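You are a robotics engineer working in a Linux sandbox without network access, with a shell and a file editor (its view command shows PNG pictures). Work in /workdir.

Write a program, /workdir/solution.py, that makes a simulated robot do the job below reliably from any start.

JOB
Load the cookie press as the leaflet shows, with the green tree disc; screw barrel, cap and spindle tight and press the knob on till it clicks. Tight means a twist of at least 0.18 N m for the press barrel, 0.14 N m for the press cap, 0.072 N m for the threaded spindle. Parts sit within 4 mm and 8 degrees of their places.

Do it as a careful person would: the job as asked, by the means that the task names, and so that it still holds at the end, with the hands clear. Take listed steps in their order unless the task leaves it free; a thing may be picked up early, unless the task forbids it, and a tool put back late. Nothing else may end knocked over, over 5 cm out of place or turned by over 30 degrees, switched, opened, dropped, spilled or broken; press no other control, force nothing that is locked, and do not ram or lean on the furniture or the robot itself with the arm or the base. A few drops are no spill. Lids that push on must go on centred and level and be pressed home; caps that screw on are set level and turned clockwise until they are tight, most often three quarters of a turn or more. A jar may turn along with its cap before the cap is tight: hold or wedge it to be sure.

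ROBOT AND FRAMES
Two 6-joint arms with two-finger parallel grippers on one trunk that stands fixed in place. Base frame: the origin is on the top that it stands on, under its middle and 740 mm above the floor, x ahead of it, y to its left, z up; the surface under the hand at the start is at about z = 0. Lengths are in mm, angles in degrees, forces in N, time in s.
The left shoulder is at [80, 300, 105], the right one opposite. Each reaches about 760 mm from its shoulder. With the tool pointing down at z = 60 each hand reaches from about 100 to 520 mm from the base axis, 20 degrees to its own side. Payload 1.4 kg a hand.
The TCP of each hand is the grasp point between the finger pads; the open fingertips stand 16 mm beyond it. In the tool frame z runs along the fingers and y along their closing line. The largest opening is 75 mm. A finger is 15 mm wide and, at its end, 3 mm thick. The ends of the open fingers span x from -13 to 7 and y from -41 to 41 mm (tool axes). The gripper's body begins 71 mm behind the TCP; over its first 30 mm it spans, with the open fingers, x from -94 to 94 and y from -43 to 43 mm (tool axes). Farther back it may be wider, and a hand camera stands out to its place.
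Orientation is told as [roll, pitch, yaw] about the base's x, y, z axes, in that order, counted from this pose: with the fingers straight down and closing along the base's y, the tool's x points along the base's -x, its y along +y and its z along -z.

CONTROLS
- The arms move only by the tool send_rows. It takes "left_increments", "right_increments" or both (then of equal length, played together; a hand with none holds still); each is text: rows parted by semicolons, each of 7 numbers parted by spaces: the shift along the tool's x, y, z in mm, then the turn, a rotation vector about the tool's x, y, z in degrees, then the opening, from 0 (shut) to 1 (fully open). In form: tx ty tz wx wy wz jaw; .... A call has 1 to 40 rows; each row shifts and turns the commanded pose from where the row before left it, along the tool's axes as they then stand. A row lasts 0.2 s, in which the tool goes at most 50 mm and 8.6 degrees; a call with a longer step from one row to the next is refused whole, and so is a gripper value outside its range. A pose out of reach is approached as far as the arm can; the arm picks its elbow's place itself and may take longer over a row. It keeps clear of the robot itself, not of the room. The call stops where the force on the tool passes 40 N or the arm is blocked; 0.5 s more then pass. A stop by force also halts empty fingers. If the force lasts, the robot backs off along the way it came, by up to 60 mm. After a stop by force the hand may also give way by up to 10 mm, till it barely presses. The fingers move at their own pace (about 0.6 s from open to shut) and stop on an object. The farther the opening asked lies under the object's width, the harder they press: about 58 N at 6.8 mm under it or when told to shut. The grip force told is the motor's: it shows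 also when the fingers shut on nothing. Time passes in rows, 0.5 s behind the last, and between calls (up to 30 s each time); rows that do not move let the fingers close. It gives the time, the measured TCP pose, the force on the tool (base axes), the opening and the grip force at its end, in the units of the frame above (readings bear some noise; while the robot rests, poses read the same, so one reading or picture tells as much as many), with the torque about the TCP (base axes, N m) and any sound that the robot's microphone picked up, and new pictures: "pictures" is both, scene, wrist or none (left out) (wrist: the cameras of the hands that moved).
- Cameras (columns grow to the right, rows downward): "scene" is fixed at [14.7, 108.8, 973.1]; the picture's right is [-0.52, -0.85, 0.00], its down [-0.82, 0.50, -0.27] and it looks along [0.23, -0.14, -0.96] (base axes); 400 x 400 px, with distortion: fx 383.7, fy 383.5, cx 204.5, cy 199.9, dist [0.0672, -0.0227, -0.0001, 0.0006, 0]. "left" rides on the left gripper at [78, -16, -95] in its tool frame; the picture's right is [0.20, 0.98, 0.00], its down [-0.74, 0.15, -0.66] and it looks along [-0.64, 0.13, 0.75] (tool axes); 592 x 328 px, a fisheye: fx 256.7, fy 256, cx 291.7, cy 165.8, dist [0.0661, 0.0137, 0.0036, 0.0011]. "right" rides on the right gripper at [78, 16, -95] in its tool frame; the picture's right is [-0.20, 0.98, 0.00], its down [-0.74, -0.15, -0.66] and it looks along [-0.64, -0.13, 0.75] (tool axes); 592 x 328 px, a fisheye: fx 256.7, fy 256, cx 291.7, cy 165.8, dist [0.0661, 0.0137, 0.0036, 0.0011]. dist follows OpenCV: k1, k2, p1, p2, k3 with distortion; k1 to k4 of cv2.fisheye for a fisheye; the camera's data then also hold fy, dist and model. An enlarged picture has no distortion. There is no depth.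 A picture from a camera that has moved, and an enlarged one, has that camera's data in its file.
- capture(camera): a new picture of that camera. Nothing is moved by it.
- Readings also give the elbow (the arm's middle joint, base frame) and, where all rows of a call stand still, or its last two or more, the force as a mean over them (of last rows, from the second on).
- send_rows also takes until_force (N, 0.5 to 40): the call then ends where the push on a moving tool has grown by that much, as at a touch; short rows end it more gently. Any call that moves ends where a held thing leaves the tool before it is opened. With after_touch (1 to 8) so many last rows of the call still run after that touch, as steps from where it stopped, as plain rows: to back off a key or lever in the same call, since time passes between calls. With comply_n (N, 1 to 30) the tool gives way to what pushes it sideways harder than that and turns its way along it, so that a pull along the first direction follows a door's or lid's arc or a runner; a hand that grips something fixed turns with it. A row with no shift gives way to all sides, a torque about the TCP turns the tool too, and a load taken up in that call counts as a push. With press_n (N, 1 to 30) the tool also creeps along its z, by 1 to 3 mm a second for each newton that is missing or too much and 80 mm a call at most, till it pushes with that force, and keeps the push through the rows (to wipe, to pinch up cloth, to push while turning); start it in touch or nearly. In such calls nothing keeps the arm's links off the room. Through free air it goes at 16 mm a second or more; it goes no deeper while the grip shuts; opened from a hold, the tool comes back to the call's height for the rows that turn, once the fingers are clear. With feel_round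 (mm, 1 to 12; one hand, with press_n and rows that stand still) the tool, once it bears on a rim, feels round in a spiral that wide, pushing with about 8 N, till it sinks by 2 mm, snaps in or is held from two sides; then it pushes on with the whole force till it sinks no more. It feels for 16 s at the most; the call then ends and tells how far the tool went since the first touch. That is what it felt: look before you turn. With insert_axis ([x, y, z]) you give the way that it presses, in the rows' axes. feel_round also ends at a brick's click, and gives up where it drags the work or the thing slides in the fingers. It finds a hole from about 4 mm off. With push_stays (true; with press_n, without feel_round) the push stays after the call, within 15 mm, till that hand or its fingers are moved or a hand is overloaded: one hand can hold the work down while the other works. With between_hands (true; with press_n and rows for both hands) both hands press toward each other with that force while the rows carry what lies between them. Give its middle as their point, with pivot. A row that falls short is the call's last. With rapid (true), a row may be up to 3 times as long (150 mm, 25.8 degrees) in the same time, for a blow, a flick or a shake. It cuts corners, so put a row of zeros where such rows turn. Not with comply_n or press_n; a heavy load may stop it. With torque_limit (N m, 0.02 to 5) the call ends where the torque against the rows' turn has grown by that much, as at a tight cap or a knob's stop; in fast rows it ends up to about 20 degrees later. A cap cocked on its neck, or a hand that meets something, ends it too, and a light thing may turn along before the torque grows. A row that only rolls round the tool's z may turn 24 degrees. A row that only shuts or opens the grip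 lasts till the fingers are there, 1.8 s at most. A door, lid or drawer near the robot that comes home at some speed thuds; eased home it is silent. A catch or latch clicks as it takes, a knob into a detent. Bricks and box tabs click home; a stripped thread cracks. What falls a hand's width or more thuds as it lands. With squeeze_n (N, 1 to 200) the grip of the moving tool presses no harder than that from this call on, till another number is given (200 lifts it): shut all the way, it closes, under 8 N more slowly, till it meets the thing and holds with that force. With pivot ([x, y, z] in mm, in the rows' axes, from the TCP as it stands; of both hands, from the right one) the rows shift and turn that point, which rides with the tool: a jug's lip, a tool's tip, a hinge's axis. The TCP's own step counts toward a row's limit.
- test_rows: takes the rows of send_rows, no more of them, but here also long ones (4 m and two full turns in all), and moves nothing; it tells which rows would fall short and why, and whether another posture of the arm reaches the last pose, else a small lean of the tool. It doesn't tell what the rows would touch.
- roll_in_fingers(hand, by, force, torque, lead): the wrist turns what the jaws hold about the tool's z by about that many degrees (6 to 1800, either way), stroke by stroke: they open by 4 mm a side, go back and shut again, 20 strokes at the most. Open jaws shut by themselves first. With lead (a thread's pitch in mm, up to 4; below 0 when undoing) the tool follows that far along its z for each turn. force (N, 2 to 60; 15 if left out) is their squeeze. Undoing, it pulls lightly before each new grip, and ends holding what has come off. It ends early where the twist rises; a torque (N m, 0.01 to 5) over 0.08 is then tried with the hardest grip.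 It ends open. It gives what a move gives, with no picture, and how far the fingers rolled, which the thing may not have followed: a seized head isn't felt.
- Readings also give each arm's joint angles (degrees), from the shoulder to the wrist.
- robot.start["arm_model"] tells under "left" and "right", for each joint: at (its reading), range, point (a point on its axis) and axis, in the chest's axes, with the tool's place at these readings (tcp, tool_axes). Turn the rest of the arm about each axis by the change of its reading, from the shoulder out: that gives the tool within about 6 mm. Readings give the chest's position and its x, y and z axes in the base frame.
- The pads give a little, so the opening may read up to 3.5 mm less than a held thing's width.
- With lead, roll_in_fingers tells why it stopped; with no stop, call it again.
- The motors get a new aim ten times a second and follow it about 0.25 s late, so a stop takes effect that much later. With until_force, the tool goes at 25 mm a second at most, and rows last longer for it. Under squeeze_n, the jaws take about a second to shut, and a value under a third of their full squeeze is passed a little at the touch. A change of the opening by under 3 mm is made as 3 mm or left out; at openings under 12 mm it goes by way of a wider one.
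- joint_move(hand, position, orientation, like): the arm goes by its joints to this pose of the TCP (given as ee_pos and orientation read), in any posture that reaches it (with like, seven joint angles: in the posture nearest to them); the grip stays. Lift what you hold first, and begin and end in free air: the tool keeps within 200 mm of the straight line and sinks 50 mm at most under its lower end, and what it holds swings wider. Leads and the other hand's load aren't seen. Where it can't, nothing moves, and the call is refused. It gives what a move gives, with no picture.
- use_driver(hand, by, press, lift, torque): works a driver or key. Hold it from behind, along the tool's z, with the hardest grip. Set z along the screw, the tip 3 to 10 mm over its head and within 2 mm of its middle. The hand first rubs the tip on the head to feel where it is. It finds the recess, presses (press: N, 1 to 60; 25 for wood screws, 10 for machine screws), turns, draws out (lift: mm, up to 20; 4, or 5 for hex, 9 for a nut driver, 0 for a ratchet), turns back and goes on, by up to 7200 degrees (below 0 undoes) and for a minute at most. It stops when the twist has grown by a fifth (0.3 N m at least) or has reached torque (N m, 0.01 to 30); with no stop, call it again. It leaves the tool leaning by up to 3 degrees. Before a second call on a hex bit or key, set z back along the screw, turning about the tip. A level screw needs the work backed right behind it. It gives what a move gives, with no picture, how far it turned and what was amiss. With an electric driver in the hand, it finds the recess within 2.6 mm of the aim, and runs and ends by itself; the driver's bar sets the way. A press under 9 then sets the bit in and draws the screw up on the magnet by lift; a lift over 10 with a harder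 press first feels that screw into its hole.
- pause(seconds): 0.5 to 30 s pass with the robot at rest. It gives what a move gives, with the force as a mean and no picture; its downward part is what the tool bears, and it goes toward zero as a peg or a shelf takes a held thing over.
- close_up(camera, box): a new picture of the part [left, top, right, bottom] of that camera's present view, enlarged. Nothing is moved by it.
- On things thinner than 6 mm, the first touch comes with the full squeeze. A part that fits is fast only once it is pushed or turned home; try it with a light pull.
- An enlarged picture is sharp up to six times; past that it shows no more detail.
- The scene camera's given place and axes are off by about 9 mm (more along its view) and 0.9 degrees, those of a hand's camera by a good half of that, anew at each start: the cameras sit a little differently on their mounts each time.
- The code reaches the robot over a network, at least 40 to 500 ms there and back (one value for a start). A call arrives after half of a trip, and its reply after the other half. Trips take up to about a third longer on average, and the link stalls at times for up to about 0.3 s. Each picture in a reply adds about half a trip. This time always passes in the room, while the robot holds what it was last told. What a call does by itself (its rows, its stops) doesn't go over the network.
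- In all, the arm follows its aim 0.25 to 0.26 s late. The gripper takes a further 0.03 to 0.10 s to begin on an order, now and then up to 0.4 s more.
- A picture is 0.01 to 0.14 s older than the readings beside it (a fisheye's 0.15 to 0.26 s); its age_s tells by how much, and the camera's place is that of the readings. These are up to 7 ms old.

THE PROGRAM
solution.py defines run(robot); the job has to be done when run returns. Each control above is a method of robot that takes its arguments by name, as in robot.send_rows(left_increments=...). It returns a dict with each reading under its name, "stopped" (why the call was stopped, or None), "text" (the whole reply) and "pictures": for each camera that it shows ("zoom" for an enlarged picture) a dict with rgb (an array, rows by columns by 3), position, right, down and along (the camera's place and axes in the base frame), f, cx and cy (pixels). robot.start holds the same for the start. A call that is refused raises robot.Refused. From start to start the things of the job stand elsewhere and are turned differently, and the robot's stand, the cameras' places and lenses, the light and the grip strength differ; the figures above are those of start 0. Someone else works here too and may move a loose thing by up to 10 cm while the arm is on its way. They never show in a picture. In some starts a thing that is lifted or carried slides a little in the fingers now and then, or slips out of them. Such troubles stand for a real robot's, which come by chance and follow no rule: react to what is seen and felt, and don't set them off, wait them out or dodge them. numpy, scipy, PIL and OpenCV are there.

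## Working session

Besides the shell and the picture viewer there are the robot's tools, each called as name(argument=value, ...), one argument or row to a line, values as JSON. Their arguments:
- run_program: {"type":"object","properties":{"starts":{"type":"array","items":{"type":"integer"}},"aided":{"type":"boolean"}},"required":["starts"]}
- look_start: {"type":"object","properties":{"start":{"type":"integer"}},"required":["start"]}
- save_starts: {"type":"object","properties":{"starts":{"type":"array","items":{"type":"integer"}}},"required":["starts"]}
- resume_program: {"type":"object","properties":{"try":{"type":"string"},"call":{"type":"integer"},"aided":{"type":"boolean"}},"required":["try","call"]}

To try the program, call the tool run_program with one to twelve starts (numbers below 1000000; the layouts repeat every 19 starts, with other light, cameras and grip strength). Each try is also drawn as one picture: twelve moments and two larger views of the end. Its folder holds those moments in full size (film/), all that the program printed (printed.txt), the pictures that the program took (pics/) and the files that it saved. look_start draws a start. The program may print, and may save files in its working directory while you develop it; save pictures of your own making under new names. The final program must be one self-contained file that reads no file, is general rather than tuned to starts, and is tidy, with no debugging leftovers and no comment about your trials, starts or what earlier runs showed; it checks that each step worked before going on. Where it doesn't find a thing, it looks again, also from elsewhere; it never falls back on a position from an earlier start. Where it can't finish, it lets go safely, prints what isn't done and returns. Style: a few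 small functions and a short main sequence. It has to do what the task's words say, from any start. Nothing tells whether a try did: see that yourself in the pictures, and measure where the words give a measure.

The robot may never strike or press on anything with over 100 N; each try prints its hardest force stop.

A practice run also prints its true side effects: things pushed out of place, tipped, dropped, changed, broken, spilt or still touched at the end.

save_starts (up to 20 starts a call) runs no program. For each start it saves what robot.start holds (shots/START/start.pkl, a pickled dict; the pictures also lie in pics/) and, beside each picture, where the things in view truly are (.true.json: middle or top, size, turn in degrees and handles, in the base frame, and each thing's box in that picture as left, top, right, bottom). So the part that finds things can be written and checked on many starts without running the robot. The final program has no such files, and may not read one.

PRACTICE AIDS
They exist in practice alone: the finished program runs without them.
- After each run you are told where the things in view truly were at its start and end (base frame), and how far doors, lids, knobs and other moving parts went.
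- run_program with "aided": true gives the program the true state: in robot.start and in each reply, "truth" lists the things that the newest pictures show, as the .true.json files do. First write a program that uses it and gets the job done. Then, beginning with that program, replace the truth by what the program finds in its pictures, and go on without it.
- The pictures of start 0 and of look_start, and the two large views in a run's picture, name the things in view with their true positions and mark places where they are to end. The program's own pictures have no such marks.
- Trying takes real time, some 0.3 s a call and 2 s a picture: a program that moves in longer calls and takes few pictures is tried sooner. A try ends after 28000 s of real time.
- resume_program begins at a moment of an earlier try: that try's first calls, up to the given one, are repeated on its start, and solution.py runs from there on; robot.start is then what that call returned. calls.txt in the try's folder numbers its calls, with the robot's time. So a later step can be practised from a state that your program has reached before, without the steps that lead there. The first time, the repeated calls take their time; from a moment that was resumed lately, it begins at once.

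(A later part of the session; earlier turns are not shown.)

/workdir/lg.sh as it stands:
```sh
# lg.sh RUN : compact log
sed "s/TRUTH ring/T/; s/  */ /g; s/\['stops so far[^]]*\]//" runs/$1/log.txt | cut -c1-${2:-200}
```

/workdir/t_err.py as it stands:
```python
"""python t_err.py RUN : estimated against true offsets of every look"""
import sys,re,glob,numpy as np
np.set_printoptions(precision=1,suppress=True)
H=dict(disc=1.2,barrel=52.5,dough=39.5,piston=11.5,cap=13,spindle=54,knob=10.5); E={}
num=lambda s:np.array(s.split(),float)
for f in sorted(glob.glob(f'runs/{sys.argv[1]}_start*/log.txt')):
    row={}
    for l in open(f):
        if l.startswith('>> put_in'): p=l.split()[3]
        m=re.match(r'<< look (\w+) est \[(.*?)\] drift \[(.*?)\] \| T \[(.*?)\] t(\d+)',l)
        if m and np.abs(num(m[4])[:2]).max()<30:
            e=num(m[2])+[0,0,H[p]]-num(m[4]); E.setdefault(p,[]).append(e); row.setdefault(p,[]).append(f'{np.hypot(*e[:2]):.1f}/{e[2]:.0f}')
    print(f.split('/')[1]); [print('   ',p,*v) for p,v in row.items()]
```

run_program(
  starts=[21,23,27,28,30,31,32,33],
  aided=true,
)

```text
start 21: the program ran to its end; ended at 1439 s after 595 calls; force stops 0; side effects: none; picture: runs/028_start21/film.png
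truly, at the start (base frame, mm): press nose ring middle [235.0, -29.0, 11.0], turned -80.0 degrees; tree disc middle [235.0, 160.0, 23.0], turned -90.0 degrees; chilled dough log middle [335.0, 205.0, 47.0], turned -90.0 degrees; piston middle [186.0, -138.0, 19.0], turned 134.0 degrees; press barrel middle [351.0, 135.0, 32.0], turned 89.0 degrees; press cap middle [356.0, -181.0, 21.0], turned -130.0 degrees; threaded spindle middle [327.0, -247.0, 62.0], turned -89.0 degrees; press knob middle [245.0, -216.0, 18.0], turned -45.0 degrees; parts board middle [275.0, -198.0, 18.0], turned -89.0 degrees; star disc middle [235.0, 222.0, 23.0], turned -90.0 degrees; disc board middle [290.0, 160.0, 11.0], turned -90.0 degrees; cross disc middle [235.0, 98.0, 23.0], turned -90.0 degrees; leaflet middle [534.0, -17.0, 133.0], turned -94.0 degrees
truly, at the end (base frame, mm): press nose ring middle [236.0, -33.0, 11.0], turned 142.0 degrees; tree disc middle [235.0, -33.0, 11.0], turned 108.0 degrees; chilled dough log middle [236.0, -33.0, 52.0], turned 88.0 degrees; piston middle [236.0, -33.0, 103.0], turned 88.0 degrees; press barrel middle [236.0, -33.0, 65.0], turned -4.0 degrees; press cap middle [236.0, -33.0, 119.0], turned -27.0 degrees; threaded spindle middle [236.0, -33.0, 166.0], turned -132.0 degrees; press knob middle [236.0, -33.0, 218.0], turned -93.0 degrees; star disc middle [235.0, 222.0, 23.0], turned -90.0 degrees; parts board middle [275.0, -198.0, 18.0], turned -89.0 degrees; disc board middle [290.0, 160.0, 11.0], turned -90.0 degrees; cross disc middle [235.0, 98.0, 23.0], turned -90.0 degrees
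The press is loaded, tight and has its knob on.

start 23: the program ran to its end; ended at 1596 s after 642 calls; force stops 0; side effects: none; picture: runs/028_start23/film.png
truly, at the start (base frame, mm): press nose ring middle [242.0, -25.0, 11.0], turned -78.0 degrees; tree disc middle [237.0, 204.0, 23.0], turned -104.0 degrees; chilled dough log middle [343.0, 198.0, 47.0], turned 176.0 degrees; piston middle [392.0, -191.0, 18.0], turned -105.0 degrees; press barrel middle [392.0, 64.0, 24.0], turned 65.0 degrees; press cap middle [392.0, -110.0, 18.0], turned 83.0 degrees; threaded spindle middle [340.0, -250.0, 62.0], turned -90.0 degrees; press knob middle [277.0, -184.0, 18.0], turned -16.0 degrees; star disc middle [252.0, 264.0, 23.0], turned -104.0 degrees; parts board middle [290.0, -200.0, 18.0], turned -90.0 degrees; disc board middle [290.0, 190.0, 11.0], turned -104.0 degrees; cross disc middle [222.0, 143.0, 23.0], turned -104.0 degrees; leaflet middle [543.0, -29.0, 133.0], turned -90.0 degrees
truly, at the end (base frame, mm): press nose ring middle [226.0, -47.0, 11.0], turned 93.0 degrees; tree disc middle [227.0, -46.0, 11.0], turned -7.0 degrees; chilled dough log middle [225.0, -48.0, 52.0], turned 43.0 degrees; piston middle [226.0, -47.0, 103.0], turned -119.0 degrees; press barrel middle [226.0, -47.0, 65.0], turned 50.0 degrees; press cap middle [226.0, -47.0, 119.0], turned -115.0 degrees; threaded spindle middle [226.0, -47.0, 166.0], turned -78.0 degrees; press knob middle [226.0, -47.0, 218.0], turned 73.0 degrees; star disc middle [252.0, 264.0, 23.0], turned -104.0 degrees; parts board middle [290.0, -200.0, 18.0], turned -90.0 degrees; disc board middle [290.0, 190.0, 11.0], turned -104.0 degrees; cross disc middle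 [222.0, 143.0, 23.0], turned -104.0 degrees
The press is loaded, tight and has its knob on.

start 27: the program ran to its end; ended at 1414 s after 578 calls; force stops 0; side effects: none; picture: runs/028_start27/film.png
truly, at the start (base frame, mm): press nose ring middle [229.0, -25.0, 11.0], turned -68.0 degrees; tree disc middle [235.0, 160.0, 23.0], turned -90.0 degrees; chilled dough log middle [335.0, 205.0, 47.0], turned -90.0 degrees; piston middle [215.0, -243.0, 19.0], turned 60.0 degrees; press barrel middle [361.0, 121.0, 31.0], turned 117.0 degrees; press cap middle [351.0, -101.0, 21.0], turned 106.0 degrees; threaded spindle middle [340.0, -250.0, 62.0], turned -90.0 degrees; press knob middle [396.0, -240.0, 16.0], turned 119.0 degrees; parts board middle [290.0, -200.0, 18.0], turned -90.0 degrees; star disc middle [235.0, 222.0, 23.0], turned -90.0 degrees; disc board middle [290.0, 160.0, 11.0], turned -90.0 degrees; cross disc middle [235.0, 98.0, 23.0], turned -90.0 degrees; leaflet middle [545.0, -40.0, 133.0], turned -90.0 degrees
truly, at the end (base frame, mm): press nose ring middle [63.0, -124.0, 11.0], turned 101.0 degrees; tree disc middle [63.0, -125.0, 11.0], turned 47.0 degrees; chilled dough log middle [335.0, 205.0, 47.0], turned -90.0 degrees; piston middle [215.0, -243.0, 19.0], turned 60.0 degrees; press barrel middle [63.0, -124.0, 65.0], turned 142.0 degrees; press cap middle [351.0, -101.0, 21.0], turned 106.0 degrees; threaded spindle middle [340.0, -250.0, 62.0], turned -90.0 degrees; press knob middle [396.0, -240.0, 16.0], turned 119.0 degrees; star disc middle [235.0, 222.0, 23.0], turned -90.0 degrees; parts board middle [290.0, -200.0, 18.0], turned -90.0 degrees; disc board middle [290.0, 160.0, 11.0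], turned -90.0 degrees; cross disc middle [235.0, 98.0, 23.0], turned -90.0 degrees; leaflet middle [545.0, -40.0, 133.0], turned -90.0 degrees
barrel: the barrel is not where it should be
barrel: the barrel doesn't get tight
barrel: the barrel doesn't get tight
barrel: the barrel doesn't show on the press
barrel: the press is not where it should be
barrel: the press is not where it should be
barrel: the press is not where it should be
barrel: the press is not where it should be
Stopped: gave up on the barrel. Not done: barrel, dough, piston, cap, spindle, knob.

start 28: the program ran to its end; ended at 2018 s after 728 calls; force stops 0; side effects: none; picture: runs/028_start28/film.png
truly, at the start (base frame, mm): press nose ring middle [195.0, 18.0, 11.0], turned -109.0 degrees; tree disc middle [179.0, 210.0, 23.0], turned -88.0 degrees; chilled dough log middle [296.0, 227.0, 47.0], turned 63.0 degrees; piston middle [290.0, -140.0, 19.0], turned -76.0 degrees; press barrel middle [267.0, 150.0, 32.0], turned 123.0 degrees; press cap middle [327.0, -52.0, 18.0], turned -114.0 degrees; threaded spindle middle [290.0, -200.0, 62.0], turned -90.0 degrees; press knob middle [157.0, -159.0, 18.0], turned 84.0 degrees; disc board middle [234.0, 212.0, 11.0], turned -88.0 degrees; star disc middle [177.0, 272.0, 23.0], turned -88.0 degrees; cross disc middle [181.0, 148.0, 23.0], turned -88.0 degrees; parts board middle [240.0, -150.0, 18.0], turned -90.0 degrees; leaflet middle [489.0, 26.0, 133.0], turned -86.0 degrees
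truly, at the end (base frame, mm): press nose ring middle [175.0, -6.0, 11.0], turned 111.0 degrees; piston middle [175.0, -6.0, 103.0], turned 176.0 degrees; press barrel middle [175.0, -6.0, 65.0], turned -167.0 degrees; press cap middle [175.0, -6.0, 119.0], turned -5.0 degrees; threaded spindle middle [175.0, -6.0, 166.0], turned -92.0 degrees; press knob middle [175.0, -6.0, 218.0], turned 49.0 degrees; star disc middle [177.0, 272.0, 23.0], turned -88.0 degrees; disc board middle [234.0, 212.0, 11.0], turned -88.0 degrees; cross disc middle [181.0, 148.0, 23.0], turned -88.0 degrees; parts board middle [240.0, -150.0, 18.0], turned -90.0 degrees; leaflet middle [489.0, 26.0, 133.0], turned -86.0 degrees
piston: the piston is not where it should be
The press is loaded, tight and has its knob on.

start 30: the program ran to its end; ended at 1484 s after 571 calls; force stops 0; side effects: none; picture: runs/028_start30/film.png
truly, at the start (base frame, mm): press nose ring middle [231.0, 2.0, 11.0], turned -69.0 degrees; tree disc middle [235.0, 160.0, 23.0], turned -90.0 degrees; chilled dough log middle [346.0, 193.0, 47.0], turned 10.0 degrees; piston middle [268.0, -185.0, 19.0], turned 37.0 degrees; press barrel middle [398.0, 26.0, 24.0], turned -23.0 degrees; press cap middle [362.0, -121.0, 21.0], turned -22.0 degrees; threaded spindle middle [340.0, -250.0, 62.0], turned -90.0 degrees; press knob middle [240.0, -250.0, 18.0], turned -90.0 degrees; parts board middle [290.0, -200.0, 18.0], turned -90.0 degrees; star disc middle [235.0, 222.0, 23.0], turned -90.0 degrees; disc board middle [290.0, 160.0, 11.0], turned -90.0 degrees; leaflet middle [545.0, -93.0, 133.0], turned -85.0 degrees; cross disc middle [235.0, 98.0, 23.0], turned -90.0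 degrees
truly, at the end (base frame, mm): press nose ring middle [223.0, -8.0, 11.0], turned 138.0 degrees; tree disc middle [224.0, -8.0, 11.0], turned 28.0 degrees; chilled dough log middle [223.0, -6.0, 52.0], turned -175.0 degrees; piston middle [223.0, -7.0, 103.0], turned -37.0 degrees; press barrel middle [223.0, -8.0, 65.0], turned -105.0 degrees; press cap middle [223.0, -8.0, 119.0], turned 92.0 degrees; threaded spindle middle [223.0, -8.0, 166.0], turned -141.0 degrees; press knob middle [223.0, -8.0, 218.0], turned -120.0 degrees; star disc middle [235.0, 222.0, 23.0], turned -90.0 degrees; parts board middle [290.0, -200.0, 18.0], turned -90.0 degrees; disc board middle [290.0, 160.0, 11.0], turned -90.0 degrees; cross disc middle [235.0, 98.0, 23.0], turned -90.0 degrees; leaflet middle [545.0, -93.0, 133.0], turned -85.0 degrees
The press is loaded, tight and has its knob on.

start 31: the program ran to its end; ended at 1508 s after 612 calls; force stops 0; side effects: none; picture: runs/028_start31/film.png
truly, at the start (base frame, mm): press nose ring middle [220.0, -37.0, 11.0], turned -99.0 degrees; tree disc middle [192.0, 183.0, 23.0], turned -95.0 degrees; chilled dough log middle [338.0, 182.0, 47.0], turned 96.0 degrees; piston middle [194.0, -131.0, 19.0], turned -23.0 degrees; press barrel middle [272.0, 100.0, 32.0], turned 79.0 degrees; press cap middle [341.0, -96.0, 17.0], turned -101.0 degrees; threaded spindle middle [290.0, -250.0, 62.0], turned -90.0 degrees; press knob middle [228.0, -238.0, 18.0], turned -87.0 degrees; parts board middle [240.0, -200.0, 18.0], turned -90.0 degrees; disc board middle [247.0, 178.0, 11.0], turned -95.0 degrees; star disc middle [197.0, 245.0, 23.0], turned -95.0 degrees; cross disc middle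 [186.0, 121.0, 23.0], turned -95.0 degrees; leaflet middle [488.0, -16.0, 133.0], turned -90.0 degrees
truly, at the end (base frame, mm): press nose ring middle [209.0, -48.0, 11.0], turned -58.0 degrees; tree disc middle [210.0, -49.0, 11.0], turned -139.0 degrees; chilled dough log middle [209.0, -49.0, 52.0], turned -144.0 degrees; piston middle [209.0, -48.0, 103.0], turned -128.0 degrees; press barrel middle [209.0, -48.0, 65.0], turned 22.0 degrees; press cap middle [209.0, -48.0, 119.0], turned -114.0 degrees; threaded spindle middle [209.0, -48.0, 166.0], turned -175.0 degrees; press knob middle [209.0, -48.0, 218.0], turned -116.0 degrees; star disc middle [197.0, 245.0, 23.0], turned -95.0 degrees; parts board middle [240.0, -200.0, 18.0], turned -90.0 degrees; disc board middle [247.0, 178.0, 11.0], turned -95.0 degrees; cross disc middle [186.0, 121.0, 23.0], turned -95.0 degrees; leaflet middle [488.0, -16.0, 133.0], turned -90.0 degrees
The press is loaded, tight and has its knob on.

start 32: the program ran to its end; ended at 1736 s after 653 calls; force stops 0; side effects: none; picture: runs/028_start32/film.png
truly, at the start (base frame, mm): press nose ring middle [264.0, -28.0, 11.0], turned -115.0 degrees; tree disc middle [215.0, 135.0, 23.0], turned -79.0 degrees; chilled dough log middle [305.0, 197.0, 47.0], turned -79.0 degrees; piston middle [394.0, -219.0, 17.0], turned 165.0 degrees; press barrel middle [342.0, 114.0, 32.0], turned 93.0 degrees; press cap middle [354.0, -104.0, 21.0], turned -103.0 degrees; threaded spindle middle [340.0, -250.0, 62.0], turned -90.0 degrees; press knob middle [187.0, -227.0, 16.0], turned -104.0 degrees; parts board middle [290.0, -200.0, 18.0], turned -90.0 degrees; disc board middle [269.0,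 145.0, 11.0], turned -79.0 degrees; star disc middle [204.0, 195.0, 23.0], turned -79.0 degrees; cross disc middle [226.0, 74.0, 23.0], turned -79.0 degrees; leaflet middle [540.0, -7.0, 133.0], turned -86.0 degrees
truly, at the end (base frame, mm): press nose ring middle [58.0, -50.0, 11.0], turned 174.0 degrees; chilled dough log middle [57.0, -50.0, 52.0], turned -120.0 degrees; piston middle [394.0, -219.0, 17.0], turned 165.0 degrees; press barrel middle [58.0, -50.0, 65.0], turned -51.0 degrees; press cap middle [354.0, -104.0, 21.0], turned -103.0 degrees; threaded spindle middle [340.0, -250.0, 62.0], turned -90.0 degrees; press knob middle [187.0, -227.0, 16.0], turned -104.0 degrees; star disc middle [204.0, 195.0, 23.0], turned -79.0 degrees; parts board middle [290.0, -200.0, 18.0], turned -90.0 degrees; disc board middle [269.0, 145.0, 11.0], turned -79.0 degrees; cross disc middle [226.0, 74.0, 23.0], turned -79.0 degrees
barrel: the barrel doesn't get tight
barrel: the barrel doesn't get tight
dough: the press is not where it should be
dough: the press is not where it should be
dough: the press is not where it should be
dough: the press is not where it should be
piston: there is no room to grip the piston as it lies
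piston: there is no room to grip the piston as it lies
piston: there is no room to grip the piston as it lies
piston: there is no room to grip the piston as it lies
piston: there is no room to grip the piston as it lies
piston: there is no room to grip the piston as it lies
piston: there is no room to grip the piston as it lies
piston: there is no room to grip the piston as it lies
Stopped: gave up on the piston. Not done: piston, cap, spindle, knob.

start 33: the program ran to its end; ended at 2087 s after 848 calls; force stops 0; side effects: none; picture: runs/028_start33/film.png
truly, at the start (base frame, mm): press nose ring middle [214.0, 57.0, 11.0], turned -101.0 degrees; tree disc middle [185.0, 210.0, 23.0], turned -90.0 degrees; chilled dough log middle [319.0, 171.0, 47.0], turned -111.0 degrees; piston middle [168.0, -160.0, 19.0], turned -23.0 degrees; press barrel middle [249.0, 183.0, 32.0], turned -86.0 degrees; press cap middle [302.0, -74.0, 21.0], turned 6.0 degrees; threaded spindle middle [290.0, -200.0, 62.0], turned -90.0 degrees; press knob middle [333.0, -252.0, 17.0], turned 11.0 degrees; leaflet middle [489.0, 98.0, 133.0], turned -95.0 degrees; disc board middle [240.0, 210.0, 11.0], turned -90.0 degrees; star disc middle [185.0, 272.0, 23.0], turned -90.0 degrees; parts board middle [240.0, -150.0, 18.0], turned -90.0 degrees; cross disc middle [185.0, 148.0, 23.0], turned -90.0 degrees
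truly, at the end (base frame, mm): press nose ring middle [186.0, 21.0, 11.0], turned 81.0 degrees; tree disc middle [186.0, 20.0, 11.0], turned 13.0 degrees; chilled dough log middle [185.0, 22.0, 52.0], turned 44.0 degrees; piston middle [186.0, 21.0, 103.0], turned -147.0 degrees; press barrel middle [186.0, 21.0, 65.0], turned -89.0 degrees; press cap middle [186.0, 21.0, 119.0], turned 47.0 degrees; threaded spindle middle [186.0, 21.0, 166.0], turned -129.0 degrees; press knob middle [186.0, 21.0, 218.0], turned 120.0 degrees; star disc middle [185.0, 272.0, 23.0], turned -90.0 degrees; disc board middle [240.0, 210.0, 11.0], turned -90.0 degrees; cross disc middle [185.0, 148.0, 23.0], turned -90.0 degrees; parts board middle [240.0, -150.0, 18.0], turned -90.0 degrees; leaflet middle [489.0, 98.0, 133.0], turned -95.0 degrees
barrel: the barrel doesn't show in the fingers
barrel: the press is not where it should be
barrel: the barrel has swung in the fingers
barrel: the barrel has swung in the fingers
barrel: the press is not where it should be
barrel: the barrel sits 0 mm high, 7 mm aside and 5 degrees askew
barrel: the barrel is not where it should be
The press is loaded, tight and has its knob on.
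```

```bash
cd /workdir; cp -r src tmp/src_028; for s in 27 32; do echo == $s; sh lg.sh 028_start$s 150 | awk '/BARREL/{f=1} f' | grep "stroke\|^!!\|best_turner" | head -18; done; python t_err.py 028
```

```text
== 27
!! barrel: the barrel is not where it should be
<< best_turner left pitch 12 span 150
<< stroke 150 deg [0.08 0.08 0.07 0.08 0.09 0.1 ] F [ 2.4 -1.1 0.8] | T [229. -26. 11.] t0 y-69
<< stroke 150 deg [0.06 0.09 0.06 0.12 0.11 0.07] F [ 2.6 -5.3 5.7] | T [229. -26. 11.] t0 y-69
<< stroke 150 deg [0.09 0.11 0.08 0.13 0.08 0.08] F [ 1.8 -2. 1. ] | T [226. -27. 11.] t0 y-71
<< stroke 150 deg [0.06 0.11 0.11 0.2 0.28 0.26] F [-3. 1.8 1.3] | T [215. -33. 11.] t0 y-123
<< stroke 150 deg [0.26 0.27 0.26 0.27 0.27 0.26] F [-0.5 1. 0.2] | T [212. -33. 13.] t2 y98
<< stroke 150 deg [0.26 0.31 0.27 0.29 0.27 0.35] F [ 0.1 -2.9 0.2] | T [200. -41. 11.] t1 y-50
<< stroke 150 deg [0.24 0.24 0.31 0.34 0.31 0.21] F [-2.6 1. 0.8] | T [186. -51. 11.] t1 y162
!! barrel: the barrel doesn't get tight
<< best_turner left pitch 12 span 150
<< stroke 150 deg [0.33 0.25 0.25 0.32 0.26 0.2 ] F [-0.6 -3.3 2.4] | T [169. -69. 11.] t1 y13
<< stroke 150 deg [0.26 0.36 0.32 0.35 0.32 0.28] F [-1.6 1.6 0.4] | T [157. -75. 11.] t0 y-135
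<< stroke 150 deg [0.28 0.28 0.24 0.31 0.28 0.29] F [-0.7 2.6 0.3] | T [151. -75. 14.] t0 y86
<< stroke 150 deg [0.25 0.31 0.3 0.25 0.2 0.24] F [-1.1 -0.1 0.4] | T [140. -74. 11.] t1 y-66
<< stroke 102 deg [0.2 0.24 0.27 0.26 0.32 0.32] F [ 1.1 -4. 1. ] | T [130. -78. 11.] t0 y-164
<< stroke 96 deg [0.32 0.32 0.25 0.3 0.29 0.29] F [ 1.7 -6.8 3.9] | T [125. -75. 12.] t1 y107
<< stroke 96 deg [0.29 0.29 0.32 0.33 0.29 0.27] F [-1.8 7. 0. ] | T [117. -75. 12.] t1 y11
== 32
<< best_turner left pitch 12 span 150
<< stroke 150 deg [0.11 0.1 0.09 0.1 0.08 0.06] F [ 1.2 -0.6 0.7] | T [263. -28. 12.] t1 y-117
<< stroke 150 deg [0.06 0.09 0.06 0.05 0.08 0.08] F [1.7 0.7 0.5] | T [263. -29. 11.] t0 y-118
<< stroke 150 deg [0.09 0.11 0.1 0.07 0.08 0.04] F [-2.9 3.6 -0.1] | T [263. -28. 11.] t0 y-118
<< stroke 150 deg [0.09 0.09 0.11 0.27 0.36 0.28] F [-0.2 -1.4 1.3] | T [256. -30. 11.] t0 y-168
<< stroke 150 deg [0.31 0.28 0.36 0.27 0.17 0.29] F [-0.9 2.5 0.4] | T [256. -30. 14.] t0 y52
<< stroke 150 deg [0.23 0.29 0.25 0.24 0.29 0.3 ] F [ 2.2 -6.9 3.5] | T [242. -39. 11.] t1 y-100
<< stroke 150 deg [0.31 0.28 0.28 0.3 0.33 0.29] F [ 4.4 -8. 2.2] | T [239. -40. 11.] t0 y117
!! barrel: the barrel doesn't get tight
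<< best_turner left pitch 12 span 150
<< stroke 150 deg [0.31 0.31 0.34 0.33 0.31 0.27] F [-1. 0.6 -0.5] | T [230. -43. 12.] t2 y-33
<< stroke 150 deg [0.28 0.28 0.27 0.31 0.24 0.24] F [ 4. -6. -0.8] | T [228. -43. 12.] t0 y-174
<< stroke 150 deg [0.33 0.31 0.31 0.29 0.3 0.26] F [-2.6 1.9 0.3] | T [218. -51. 12.] t1 y36
<< stroke 150 deg [0.27 0.23 0.31 0.3 0.29 0.26] F [-0.5 1.5 0.1] | T [210. -56. 11.] t1 y-110
<< stroke 150 deg [0.31 0.27 0.35 0.27 0.23 0.27] F [ 0.8 -7. 5.4] | T [196. -62. 11.] t0 y99
<< stroke 150 deg [0.23 0.31 0.34 0.31 0.34 0.32] F [-2.3 2.8 0. ] | T [189. -66. 11.] t1 y-46
<< stroke 150 deg [0.31 0.3 0.37 0.26 0.27 0.31] F [ 3.4 -7.8 2.5] | T [182. -69. 11.] t1 y166
!! barrel: the barrel doesn't get tight
028_start21
    disc 0.2/-1 0.5/0
    barrel 3.6/2 4.4/3 5.5/3 4.8/-7
    dough 0.8/-1 1.8/-1 0.9/-1 1.6/-2 1.1/-1 1.1/-1 0.4/-1 1.5/-1
    piston 1.2/-1 1.2/-1 1.0/-2 2.0/-3
    cap 2.2/-0 0.3/-1 0.8/-1 0.9/-0 2.8/-1
    spindle 2.3/1 1.8/-1 1.8/2 1.7/2 2.1/-1
    knob 1.2/0 0.5/1 0.9/0 0.8/0 1.5/-1 0.6/0 1.0/0 0.9/0 0.7/1 0.7/0 1.0/0 0.1/0 0.8/0
028_start23
    disc 0.6/-0 1.3/-1 0.4/0 0.7/-0 0.3/0 0.4/-0
    barrel 4.0/-2 1.7/-1 0.5/-2
    dough 0.9/0 1.7/0 3.8/-1 3.2/-1 3.3/-1 1.5/-1 1.0/-0 0.3/-1 0.9/-2
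    piston 1.9/-1 0.2/-0 0.6/-0 0.7/-1 0.4/-0 0.6/-1 1.5/-1
    cap 0.6/-1 1.3/-0 2.3/-1
    spindle 3.5/0 2.3/-1 1.6/-1 3.2/-2
    knob 1.5/-0 1.3/0 1.2/0 1.5/-0 1.3/0 1.1/-0 0.7/-0
028_start27
    disc 0.8/-1 0.5/0 0.5/0 0.7/0
    barrel 0.9/-0 1.4/-1 0.9/-1 0.9/-0 1.3/-1 1.1/-1 0.7/-1 1.4/-2
028_start28
    disc 0.6/-1 0.7/-0 0.5/0 0.6/-0
    barrel 3.3/2 1.5/-1 1.9/-1 1.8/-0 0.7/-0 1.8/-1 2.4/-4
    dough 1.2/-1 1.0/-0 0.9/-1 1.1/-0
    piston 1.1/-0 0.2/-0 0.3/-1 0.9/0 0.6/-1 0.9/-1 1.1/-0
    cap 0.8/-1 0.5/-1 0.2/-1 0.4/-0 0.7/-0 0.4/0 0.4/1
    spindle 2.6/0 3.6/2 2.6/2 1.8/1 2.1/-1 2.0/2 2.8/1 3.5/1
    knob 0.7/-0 1.0/0 0.4/1 0.4/0 0.5/1 0.5/0 0.7/-1 0.9/-0
028_start30
    disc 0.9/0 0.4/0 0.0/0 0.4/-0
    barrel 2.2/-0 1.7/-1 1.6/-1 0.7/-2
    dough 1.7/-1 1.7/-0 0.9/0 0.9/-1 0.8/-1
    piston 0.9/-2 0.9/-1 0.6/-0 0.9/-1 1.2/-1 0.6/0
    cap 0.7/-0 0.2/-0 0.4/0 0.6/-0 0.2/1
    spindle 0.8/0 1.4/-0 1.2/-1 2.7/1 1.7/2 1.9/-0
    knob 1.0/0 0.8/0 0.2/0 0.8/-0 0.8/-0
028_start31
    disc 0.9/0 0.4/0 0.6/-1 0.8/0 0.7/0
    barrel 3.0/1 0.7/-1 0.4/0 1.1/-1 1.2/0 2.6/-2
    dough 1.1/0 1.7/-0 0.5/-0 0.2/0 0.4/0 0.6/-1 1.1/0
    piston 0.8/-0 0.6/-0 0.6/0 0.5/-1 1.2/0
    cap 0.4/-1 0.5/-1 1.3/0
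    spindle 3.1/1 1.9/2 1.1/2 1.9/2 3.2/-0
    knob 0.9/-0 1.0/0 0.9/0 0.1/0 0.7/0 0.9/0
028_start32
    disc 0.6/-1 0.5/0 0.8/0 0.6/-1 0.6/-0
    barrel 0.9/-0 0.9/-1 1.7/-2
    dough 0.4/-1 0.8/-1 0.2/-1 1.4/-1 0.1/-0 1.2/-0 0.6/-1 4.2/-1
028_start33
    disc 2.2/1 1.8/0 1.1/0 0.9/0
    barrel 24.6/-55 27.0/-56 23.6/-64 27.8/-56 19.6/-59 0.9/0 2.2/0 0.8/-0 1.6/-0 0.9/-1 1.2/-1
    dough 1.3/-1 1.6/-1 1.5/-1 1.9/-0 1.6/-0 1.5/-1 0.8/-1 1.1/-1
    piston 0.7/-1 0.2/-0 0.5/-1 1.0/-1 0.5/0
    cap 0.9/0 0.2/-0 0.6/-1 0.4/-1 0.4/-0 1.5/0
    spindle 3.1/-2 2.2/0 2.3/-0 2.8/-0
    knob 1.6/-1 1.3/0 0.5/1 0.3/0 0.3/0
```

```bash
cd /workdir; ls; wc -l src/*.py; cat build.sh; cat harness.py
```

```text
__pycache__
ba.py
build.sh
cal
core.py
dev.py
dry.py
dry2.py
ed.py
errfit.py
errfit2.py
fake.py
harness.py
kin.py
lg.sh
mont.py
off.py
pics
ref
runs
shots
solution.py
src
start0
t_abs.py
t_base.py
t_cal.py
t_calib.py
t_col.py
t_design.py
t_dir.py
t_dith.py
t_err.py
t_find.py
t_find2.py
t_hand.py
t_lay.py
t_look.py
t_match.py
t_plan.py
t_plan2.py
t_plan3.py
t_prof.py
t_ref.py
t_rim.py
t_rim2.py
t_rim3.py
t_rz.py
t_span.py
t_st.py
t_stiff.py
t_tips.py
t_v2.py
t_v3.py
t_view.py
tmp
vis.py
  152 src/a_geom.py
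  203 src/a_parts.py
   82 src/b_cam.py
   93 src/c_calib.py
  221 src/d_arm.py
   92 src/e_fit.py
  171 src/f_find.py
   82 src/m_survey.py
  134 src/n_look.py
  315 src/p_hands.py
   92 src/q_screw.py
   63 src/z_main.py
 1700 total
cat /workdir/src/*.py > /workdir/core.py
"""dev wrapper round core.run: logs steps, fits and truth"""
from off import *
import builtins
def install(robot,pics=True):
    st=types.SimpleNamespace(n=0,table=None,arms=None)
    def T(n):
        t=robot.truth
        if n not in t or 'ring' not in t: return ''
        r=np.array(t['ring']['centre'],float); c=np.array(t[n]['centre'],float)
        return f"| T {c-r*[1,1,0] if norm((c-r)[:2])<30 and n!='ring' else c} t{t[n]['tilt']:.0f} y{t[n]['yaw']:.0f}"
    plain=core.sight; pm=core.match; last=[]
    def match(*a):
        m=pm(*a); last.append(round(float(m),2)); return m
    core.match=match
    def sight(parts,views,shift,tilt,pivot,others,*more):
        p=parts[0]; c0=p.middle; a0=p.axis; last.clear(); ok=plain(parts,views,shift,tilt,pivot,others,*more); st.n+=1; name=f'f{robot.n:03d}_{st.n:03d}_{p.name}'
        if pics: cv2.imwrite(name+'.jpg',np.hstack([draw(v,parts,others=others) for v in views]),[1,85])
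        log('  fit',name,'' if ok else 'FAILED',last,'at',np.round(p.at(0),1),'moved',np.round(p.middle-c0,1),'tilt',round(angle(p.axis,UP),1),'by',round(angle(p.axis,a0),1),T(p.name)); return ok
    core.sight=sight
    def wrap(name,before=None,after=None):
        f=getattr(core,name)
        def g(*a,**k):
            if before: log('>>',name,robot.n,before(*a,**k))
            r=f(*a,**k)
            if after: log('<<',name,after(r,*a,**k))
            return r
        setattr(core,name,g)
    pitch=lambda h:round(np.degrees(np.arctan2(-h[0,2],-h[2,2])))
    wrap('stance',None,lambda r,arms,p,aside:f'{r.arm.name} score {r.score:.1f} pitch {pitch(np.linalg.inv(r.tool))} aside {aside}' if r.arm else f'none score 0 pitch - aside {aside}')
    wrap('best_turner',None,lambda r,arms,p,g:f'{r[0].name} pitch {pitch(r[1])} span {core.free_turn(r[0],p,r[1])[1]}')
    wrap('vantages',None,lambda r,*a:f'{r[0].arm.name} score {r[0].score:.1f}')
    enter=core.Watcher.__enter__
    def wenter(w):
        enter(w); line=(w.arm.aim@w.arm.mount)[:3,3]-w.table.press[0].at(w.rim)
        log('<< watcher',w.arm.name,'NONE' if w.arm.parked else f'dist {norm(line):.0f} slant {angle(line,UP):.0f} ease {float(w.arm.ease(w.arm.aim,OPEN)):.0f} side {90-abs(90-angle(line*[1,1,0],w.holder.tool[:3,1]*[1,1,0])):.0f}'); return w
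    core.Watcher.__enter__=wenter
    wrap('rim_edge',None,lambda r,p,v,rad,h:f'{rad} {r:.2f}')
    wrap('tell_ends',None,lambda r,a,p:f'axis {np.round(p.axis,2)} {T(p.name)}')
    wrap('lay_aside',lambda a:a.load.name)
    wrap('withdraw',lambda a:a.name)
    wrap('take',None,lambda r,a,p,**k:f'{r.name} w {r.width} {T(p.name)}')
    wrap('colour_shows',None,lambda r,*a:r)
    wrap('astray',None,lambda r,tb,p,h:f'{np.round(r,1)} {T(p.name)}')
    wrap('stroke',None,lambda r,arm,ax,h,s,sp,th,tw:f'{s-r:.0f} deg {np.array(tw[-6:])} F {arm.force} {T("ring")}')
    wrap('search',lambda a,t,n,k:n)
    wrap('put_in',lambda arms,a:a.load.name+' '+a.name)
    def chart(r,tb,views,*a):
        pickle.dump(([freeze(v) for v in views],robot.start,tb),open(f'survey{robot.n}.pkl','wb'))
        return ' '.join(f'{n} {np.round(p.middle)} t{angle(p.axis,UP):.0f}' for n,p in tb.parts.items())
    wrap('chart',None,chart); wrap('find',None,lambda r,t,p,*a:f'{p.name} {r:.2f}')
    def begin(arms,tb,part):
        if pics: mark(robot,arms,tb,'at_'+part.name)
        return part.name.upper()+f' cpu {time.process_time():.0f}'
    wrap('assemble',begin,lambda r,a,t,p:T(p.name))
    look=core.Watcher.look
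    def wlook(w):
        r=look(w); a=w.part.at(0)-w.table.seat(0)[:3,3]; log('<< look',r,'est',np.round(a,1),'drift',np.round(carry(w.drift,w.part.at(0))-w.part.at(0),1),T(w.part.name)); return r
    core.Watcher.look=wlook
    def pr(*a): builtins.print(*a); log('!!',*a)
    core.print=pr
def mark(robot,arms,tb,name):
    keep=[(a.robot,a.reply) for a in arms]
    for a in arms: a.robot=None; a.reply=None
    pickle.dump((arms,tb,robot.n,robot.truth),open(f'{name}.pkl','wb'))
    for a,k in zip(arms,keep): a.robot,a.reply=k
def dev_run(robot):
    robot=Spy(robot); install(robot)
    try: core.run(robot)
    except Exception: log(traceback.format_exc()); print(traceback.format_exc()[-900:])
    log('END',robot.n,robot.clock,f'cpu {time.process_time():.0f}')
def dev_resume(robot,path,step,last='knob'):
    robot=Spy(robot); arms,tb,robot.n,robot.truth=pickle.load(open(f'/workdir/runs/{path}/at_{step}.pkl','rb')); install(robot)
    for a in arms: a.robot=robot
    try:
        for n in list(PLACES)[list(PLACES).index(step):list(PLACES).index(last)+1]: core.assemble(arms,tb,tb.parts[n])
        park(arms)
    except Exception: log(traceback.format_exc()); print(traceback.format_exc()[-900:])
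```

```bash
cd /workdir; cat src/q_screw.py src/z_main.py
```

```text
# ---------------------------------------------------------------- screwing

# How a threaded part is gripped, its thread's lead, the twist that is tight in N m, and the push in N
# by which the table's friction holds the press against that twist.
Thread = namedtuple("Thread", "grip lead tight push")
THREADS = {
    "barrel": Thread(Grip(95, (0, 0, 4), (12, 20, 4, 28), 200), 3, 0.18, 27),
    "cap": Thread(GRIPS["cap"]._replace(pitches=(12, 20, 28, 4)), 3, 0.14, 23),
    "spindle": Thread(GRIPS["spindle"]._replace(pitches=(25, 30, 20, 36, 45)), 4, 0.072, 15),
}


def free_turn(arm, part, hold):
    """The first yaw and the span of the longest free stroke round a part's axis."""
    tools = spun(part.frame, YAWS) @ np.linalg.inv(hold)
    rooms = [arm.ease(backed(tools, by), OPEN, arm.table.press, 0) for by in (0, 35)]
    return longest_run((rooms[0] > 9) & (rooms[1] > 3))


def best_turner(arms, part, grip):
    """The arm and the hold that give the longest strokes."""
    def worth(option):
        arm, pitch = option
        return free_turn(arm, part, holding(grip, pitch))[1] * (1 - abs(pitch - 12) / 60) * (1 - 0.15 * arm.parked)
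    arm, pitch = max(itertools.product(arms, grip.pitches), key=worth)
    return arm, holding(grip, pitch)


def is_tight(twists, thread):
    """Whether the last two twists pass the wrist's own friction by the tight one."""
    return len(twists) > 2 and min(twists[-2:]) - min(np.median(twists), 0.14) > thread.tight + 0.015


def stroke(arm, axis, hold, start, span, thread, twists):
    """Turns the gripped part clockwise while pressing down, noting the twists. Tells the yaw that it got to."""
    push = thread.push
    arm.move(rest=3, push=np.linspace(0, push, 4))
    for angles in np.split(np.linspace(0, span, 4 * int(span / 26 + 1) + 1)[1:], int(span / 26 + 1)):
        tools = spun(lifted(axis, -thread.lead * angles / 360), start - angles) @ np.linalg.inv(hold)
        arm.move(arm.joints(tools)[0], push=push)
        twists.append(arm.moment[2])
        push = np.clip(push + 0.5 * (thread.push - arm.force[2]), 0.5 * thread.push, thread.push + 5)
        if angles[0] > span / 8 + 10 and is_tight(twists, thread):
            break
    arm.move(rest=3, push=np.linspace(push, 0, 5)[1:])
    return start - angles[-1]


def follow(arm, part):
    """Finds the press, and how high the part that is being screwed in stands in it."""
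    table, rim = arm.table, PLACES[part.name].rim
    view = arm.zoom(np.r_[outline([part]), table.press[0].circle(32, rim)])
    if not sight([part], [view], (2, 2, 1.2), (0.3, 0.3, 0), part.centre, table.press):
        raise Trouble(f"the {part.name} doesn't show on the press")
    foot = part.middle - part.height / 2 * UP
    table.stack(np.append(foot[:2], table.press[0].at(0)[2]), 0)
    find_press(table, [view], rim, part)
    part.level = foot[2] - table.press[0].at(0)[2]
    table.stack(foot, part.level)


def screw(arms, table, part):
    thread, place, twists = THREADS[part.name], PLACES[part.name], []
    arm, hold = best_turner(arms, part, thread.grip)
    opening = girth(part, thread.grip.height) + 16

    def gripping(yaw):
        return spun(part.frame, yaw) @ np.linalg.inv(hold)
    start, span = free_turn(arm, part, hold)
    go(arms, arm, backed(gripping(start), 35))
    arm.opening, left = opening, ((place.rest - place.seat) / thread.lead + 1.2) * 360
    follow(arm, part)
    while left > 0 and span > 20:
        arm.glide(gripping(start), 7)
        arm.settle(1.5)
        arm.jaws(0, squeeze_n=200)
        yaw = stroke(arm, part.frame, hold, start, span, thread, twists)
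        left, part.level = left - (start - yaw), max(part.level - thread.lead * (start - yaw) / 360, place.seat)
        table.stack(np.append(carry(arm.tool @ hold, thread.grip.height * UP)[:2], table.press[0].at(0)[2]), 0)
        arm.jaws(opening)
        if not is_tight(twists, thread):
            start, span = free_turn(arm, part, hold)
            start = yaw + (start - yaw + 90) % 360 - 90
        arm.move(arm.joints(gripping(np.linspace(yaw, start, int(abs(start - yaw) / 6) + 2)))[0], rest=2)
        follow(arm, part)
        if is_tight(twists, thread) and part.level < place.seat + 2.5:
            arm.retreat()
            part.level = place.seat
            return
    raise Trouble(f"the {part.name} doesn't get tight")


# ---------------------------------------------------------------- the job

def withdraw(arm):
    """Gets a hand clear after a step went wrong. It keeps what it holds."""
    if arm.parked:
        return
    try:
        arm.move(rest=5)
        if arm.load:
            arm.glide(lifted(arm.aim, np.clip(PLACES[arm.load.name].rim + 20 - arm.load.at(0)[2], 0, 70)))
        elif arm.opening < OPEN or arm.clearance(arm.q, OPEN) < 10:
            let_go(arm, arm.width + 12)
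    except Trouble as trouble:
        print(f"while withdrawing: {trouble}")


def give_up(arm):
    """Puts back what the hand holds, and gets it clear."""
    try:
        if arm.load:
            set_down(arm, arm.source @ np.linalg.inv(arm.hold))
        park([arm])
    except Trouble as trouble:
        print(f"while clearing the {arm.name} hand: {trouble}")


def assemble(arms, table, part):
    """Puts a part in its place in the press, and tries again where that goes wrong."""
    missing, place = None, PLACES[part.name]
    for attempt in range(1, 9):
        try:
            if missing:
                search(arms, table, missing, attempt)
            if part not in table.press:
                put_in(arms, next((arm for arm in arms if arm.load), None) or fetch(arms, table, part))
            inspect(arms, table, part)
            if part.name in THREADS:
                screw(arms, table, part)
            return
        except Trouble as trouble:
            print(f"{part.name}: {trouble}")
            missing = getattr(trouble, "name", None)
            if isinstance(trouble, Slipped) and astray(table, part, 0)[0] < 15:      # it may have fallen in
                missing = None
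                table.add(part, place.rest)
            for arm in arms:
                withdraw(arm)
    raise Trouble(f"gave up on the {part.name}")


def run(robot):
    table, steps = Table(), list(PLACES)
    arms = [Arm(robot, name, table) for name in ("left", "right")]
    try:
        first_survey(arms, table)
        while steps:
            assemble(arms, table, table.parts[steps[0]])
            steps.pop(0)
        print("The press is loaded, tight and has its knob on.")
    except (Trouble, robot.Refused) as trouble:
        print(f"Stopped: {trouble}. Not done: {', '.join(steps)}.")
    for arm in arms:
        give_up(arm)
```

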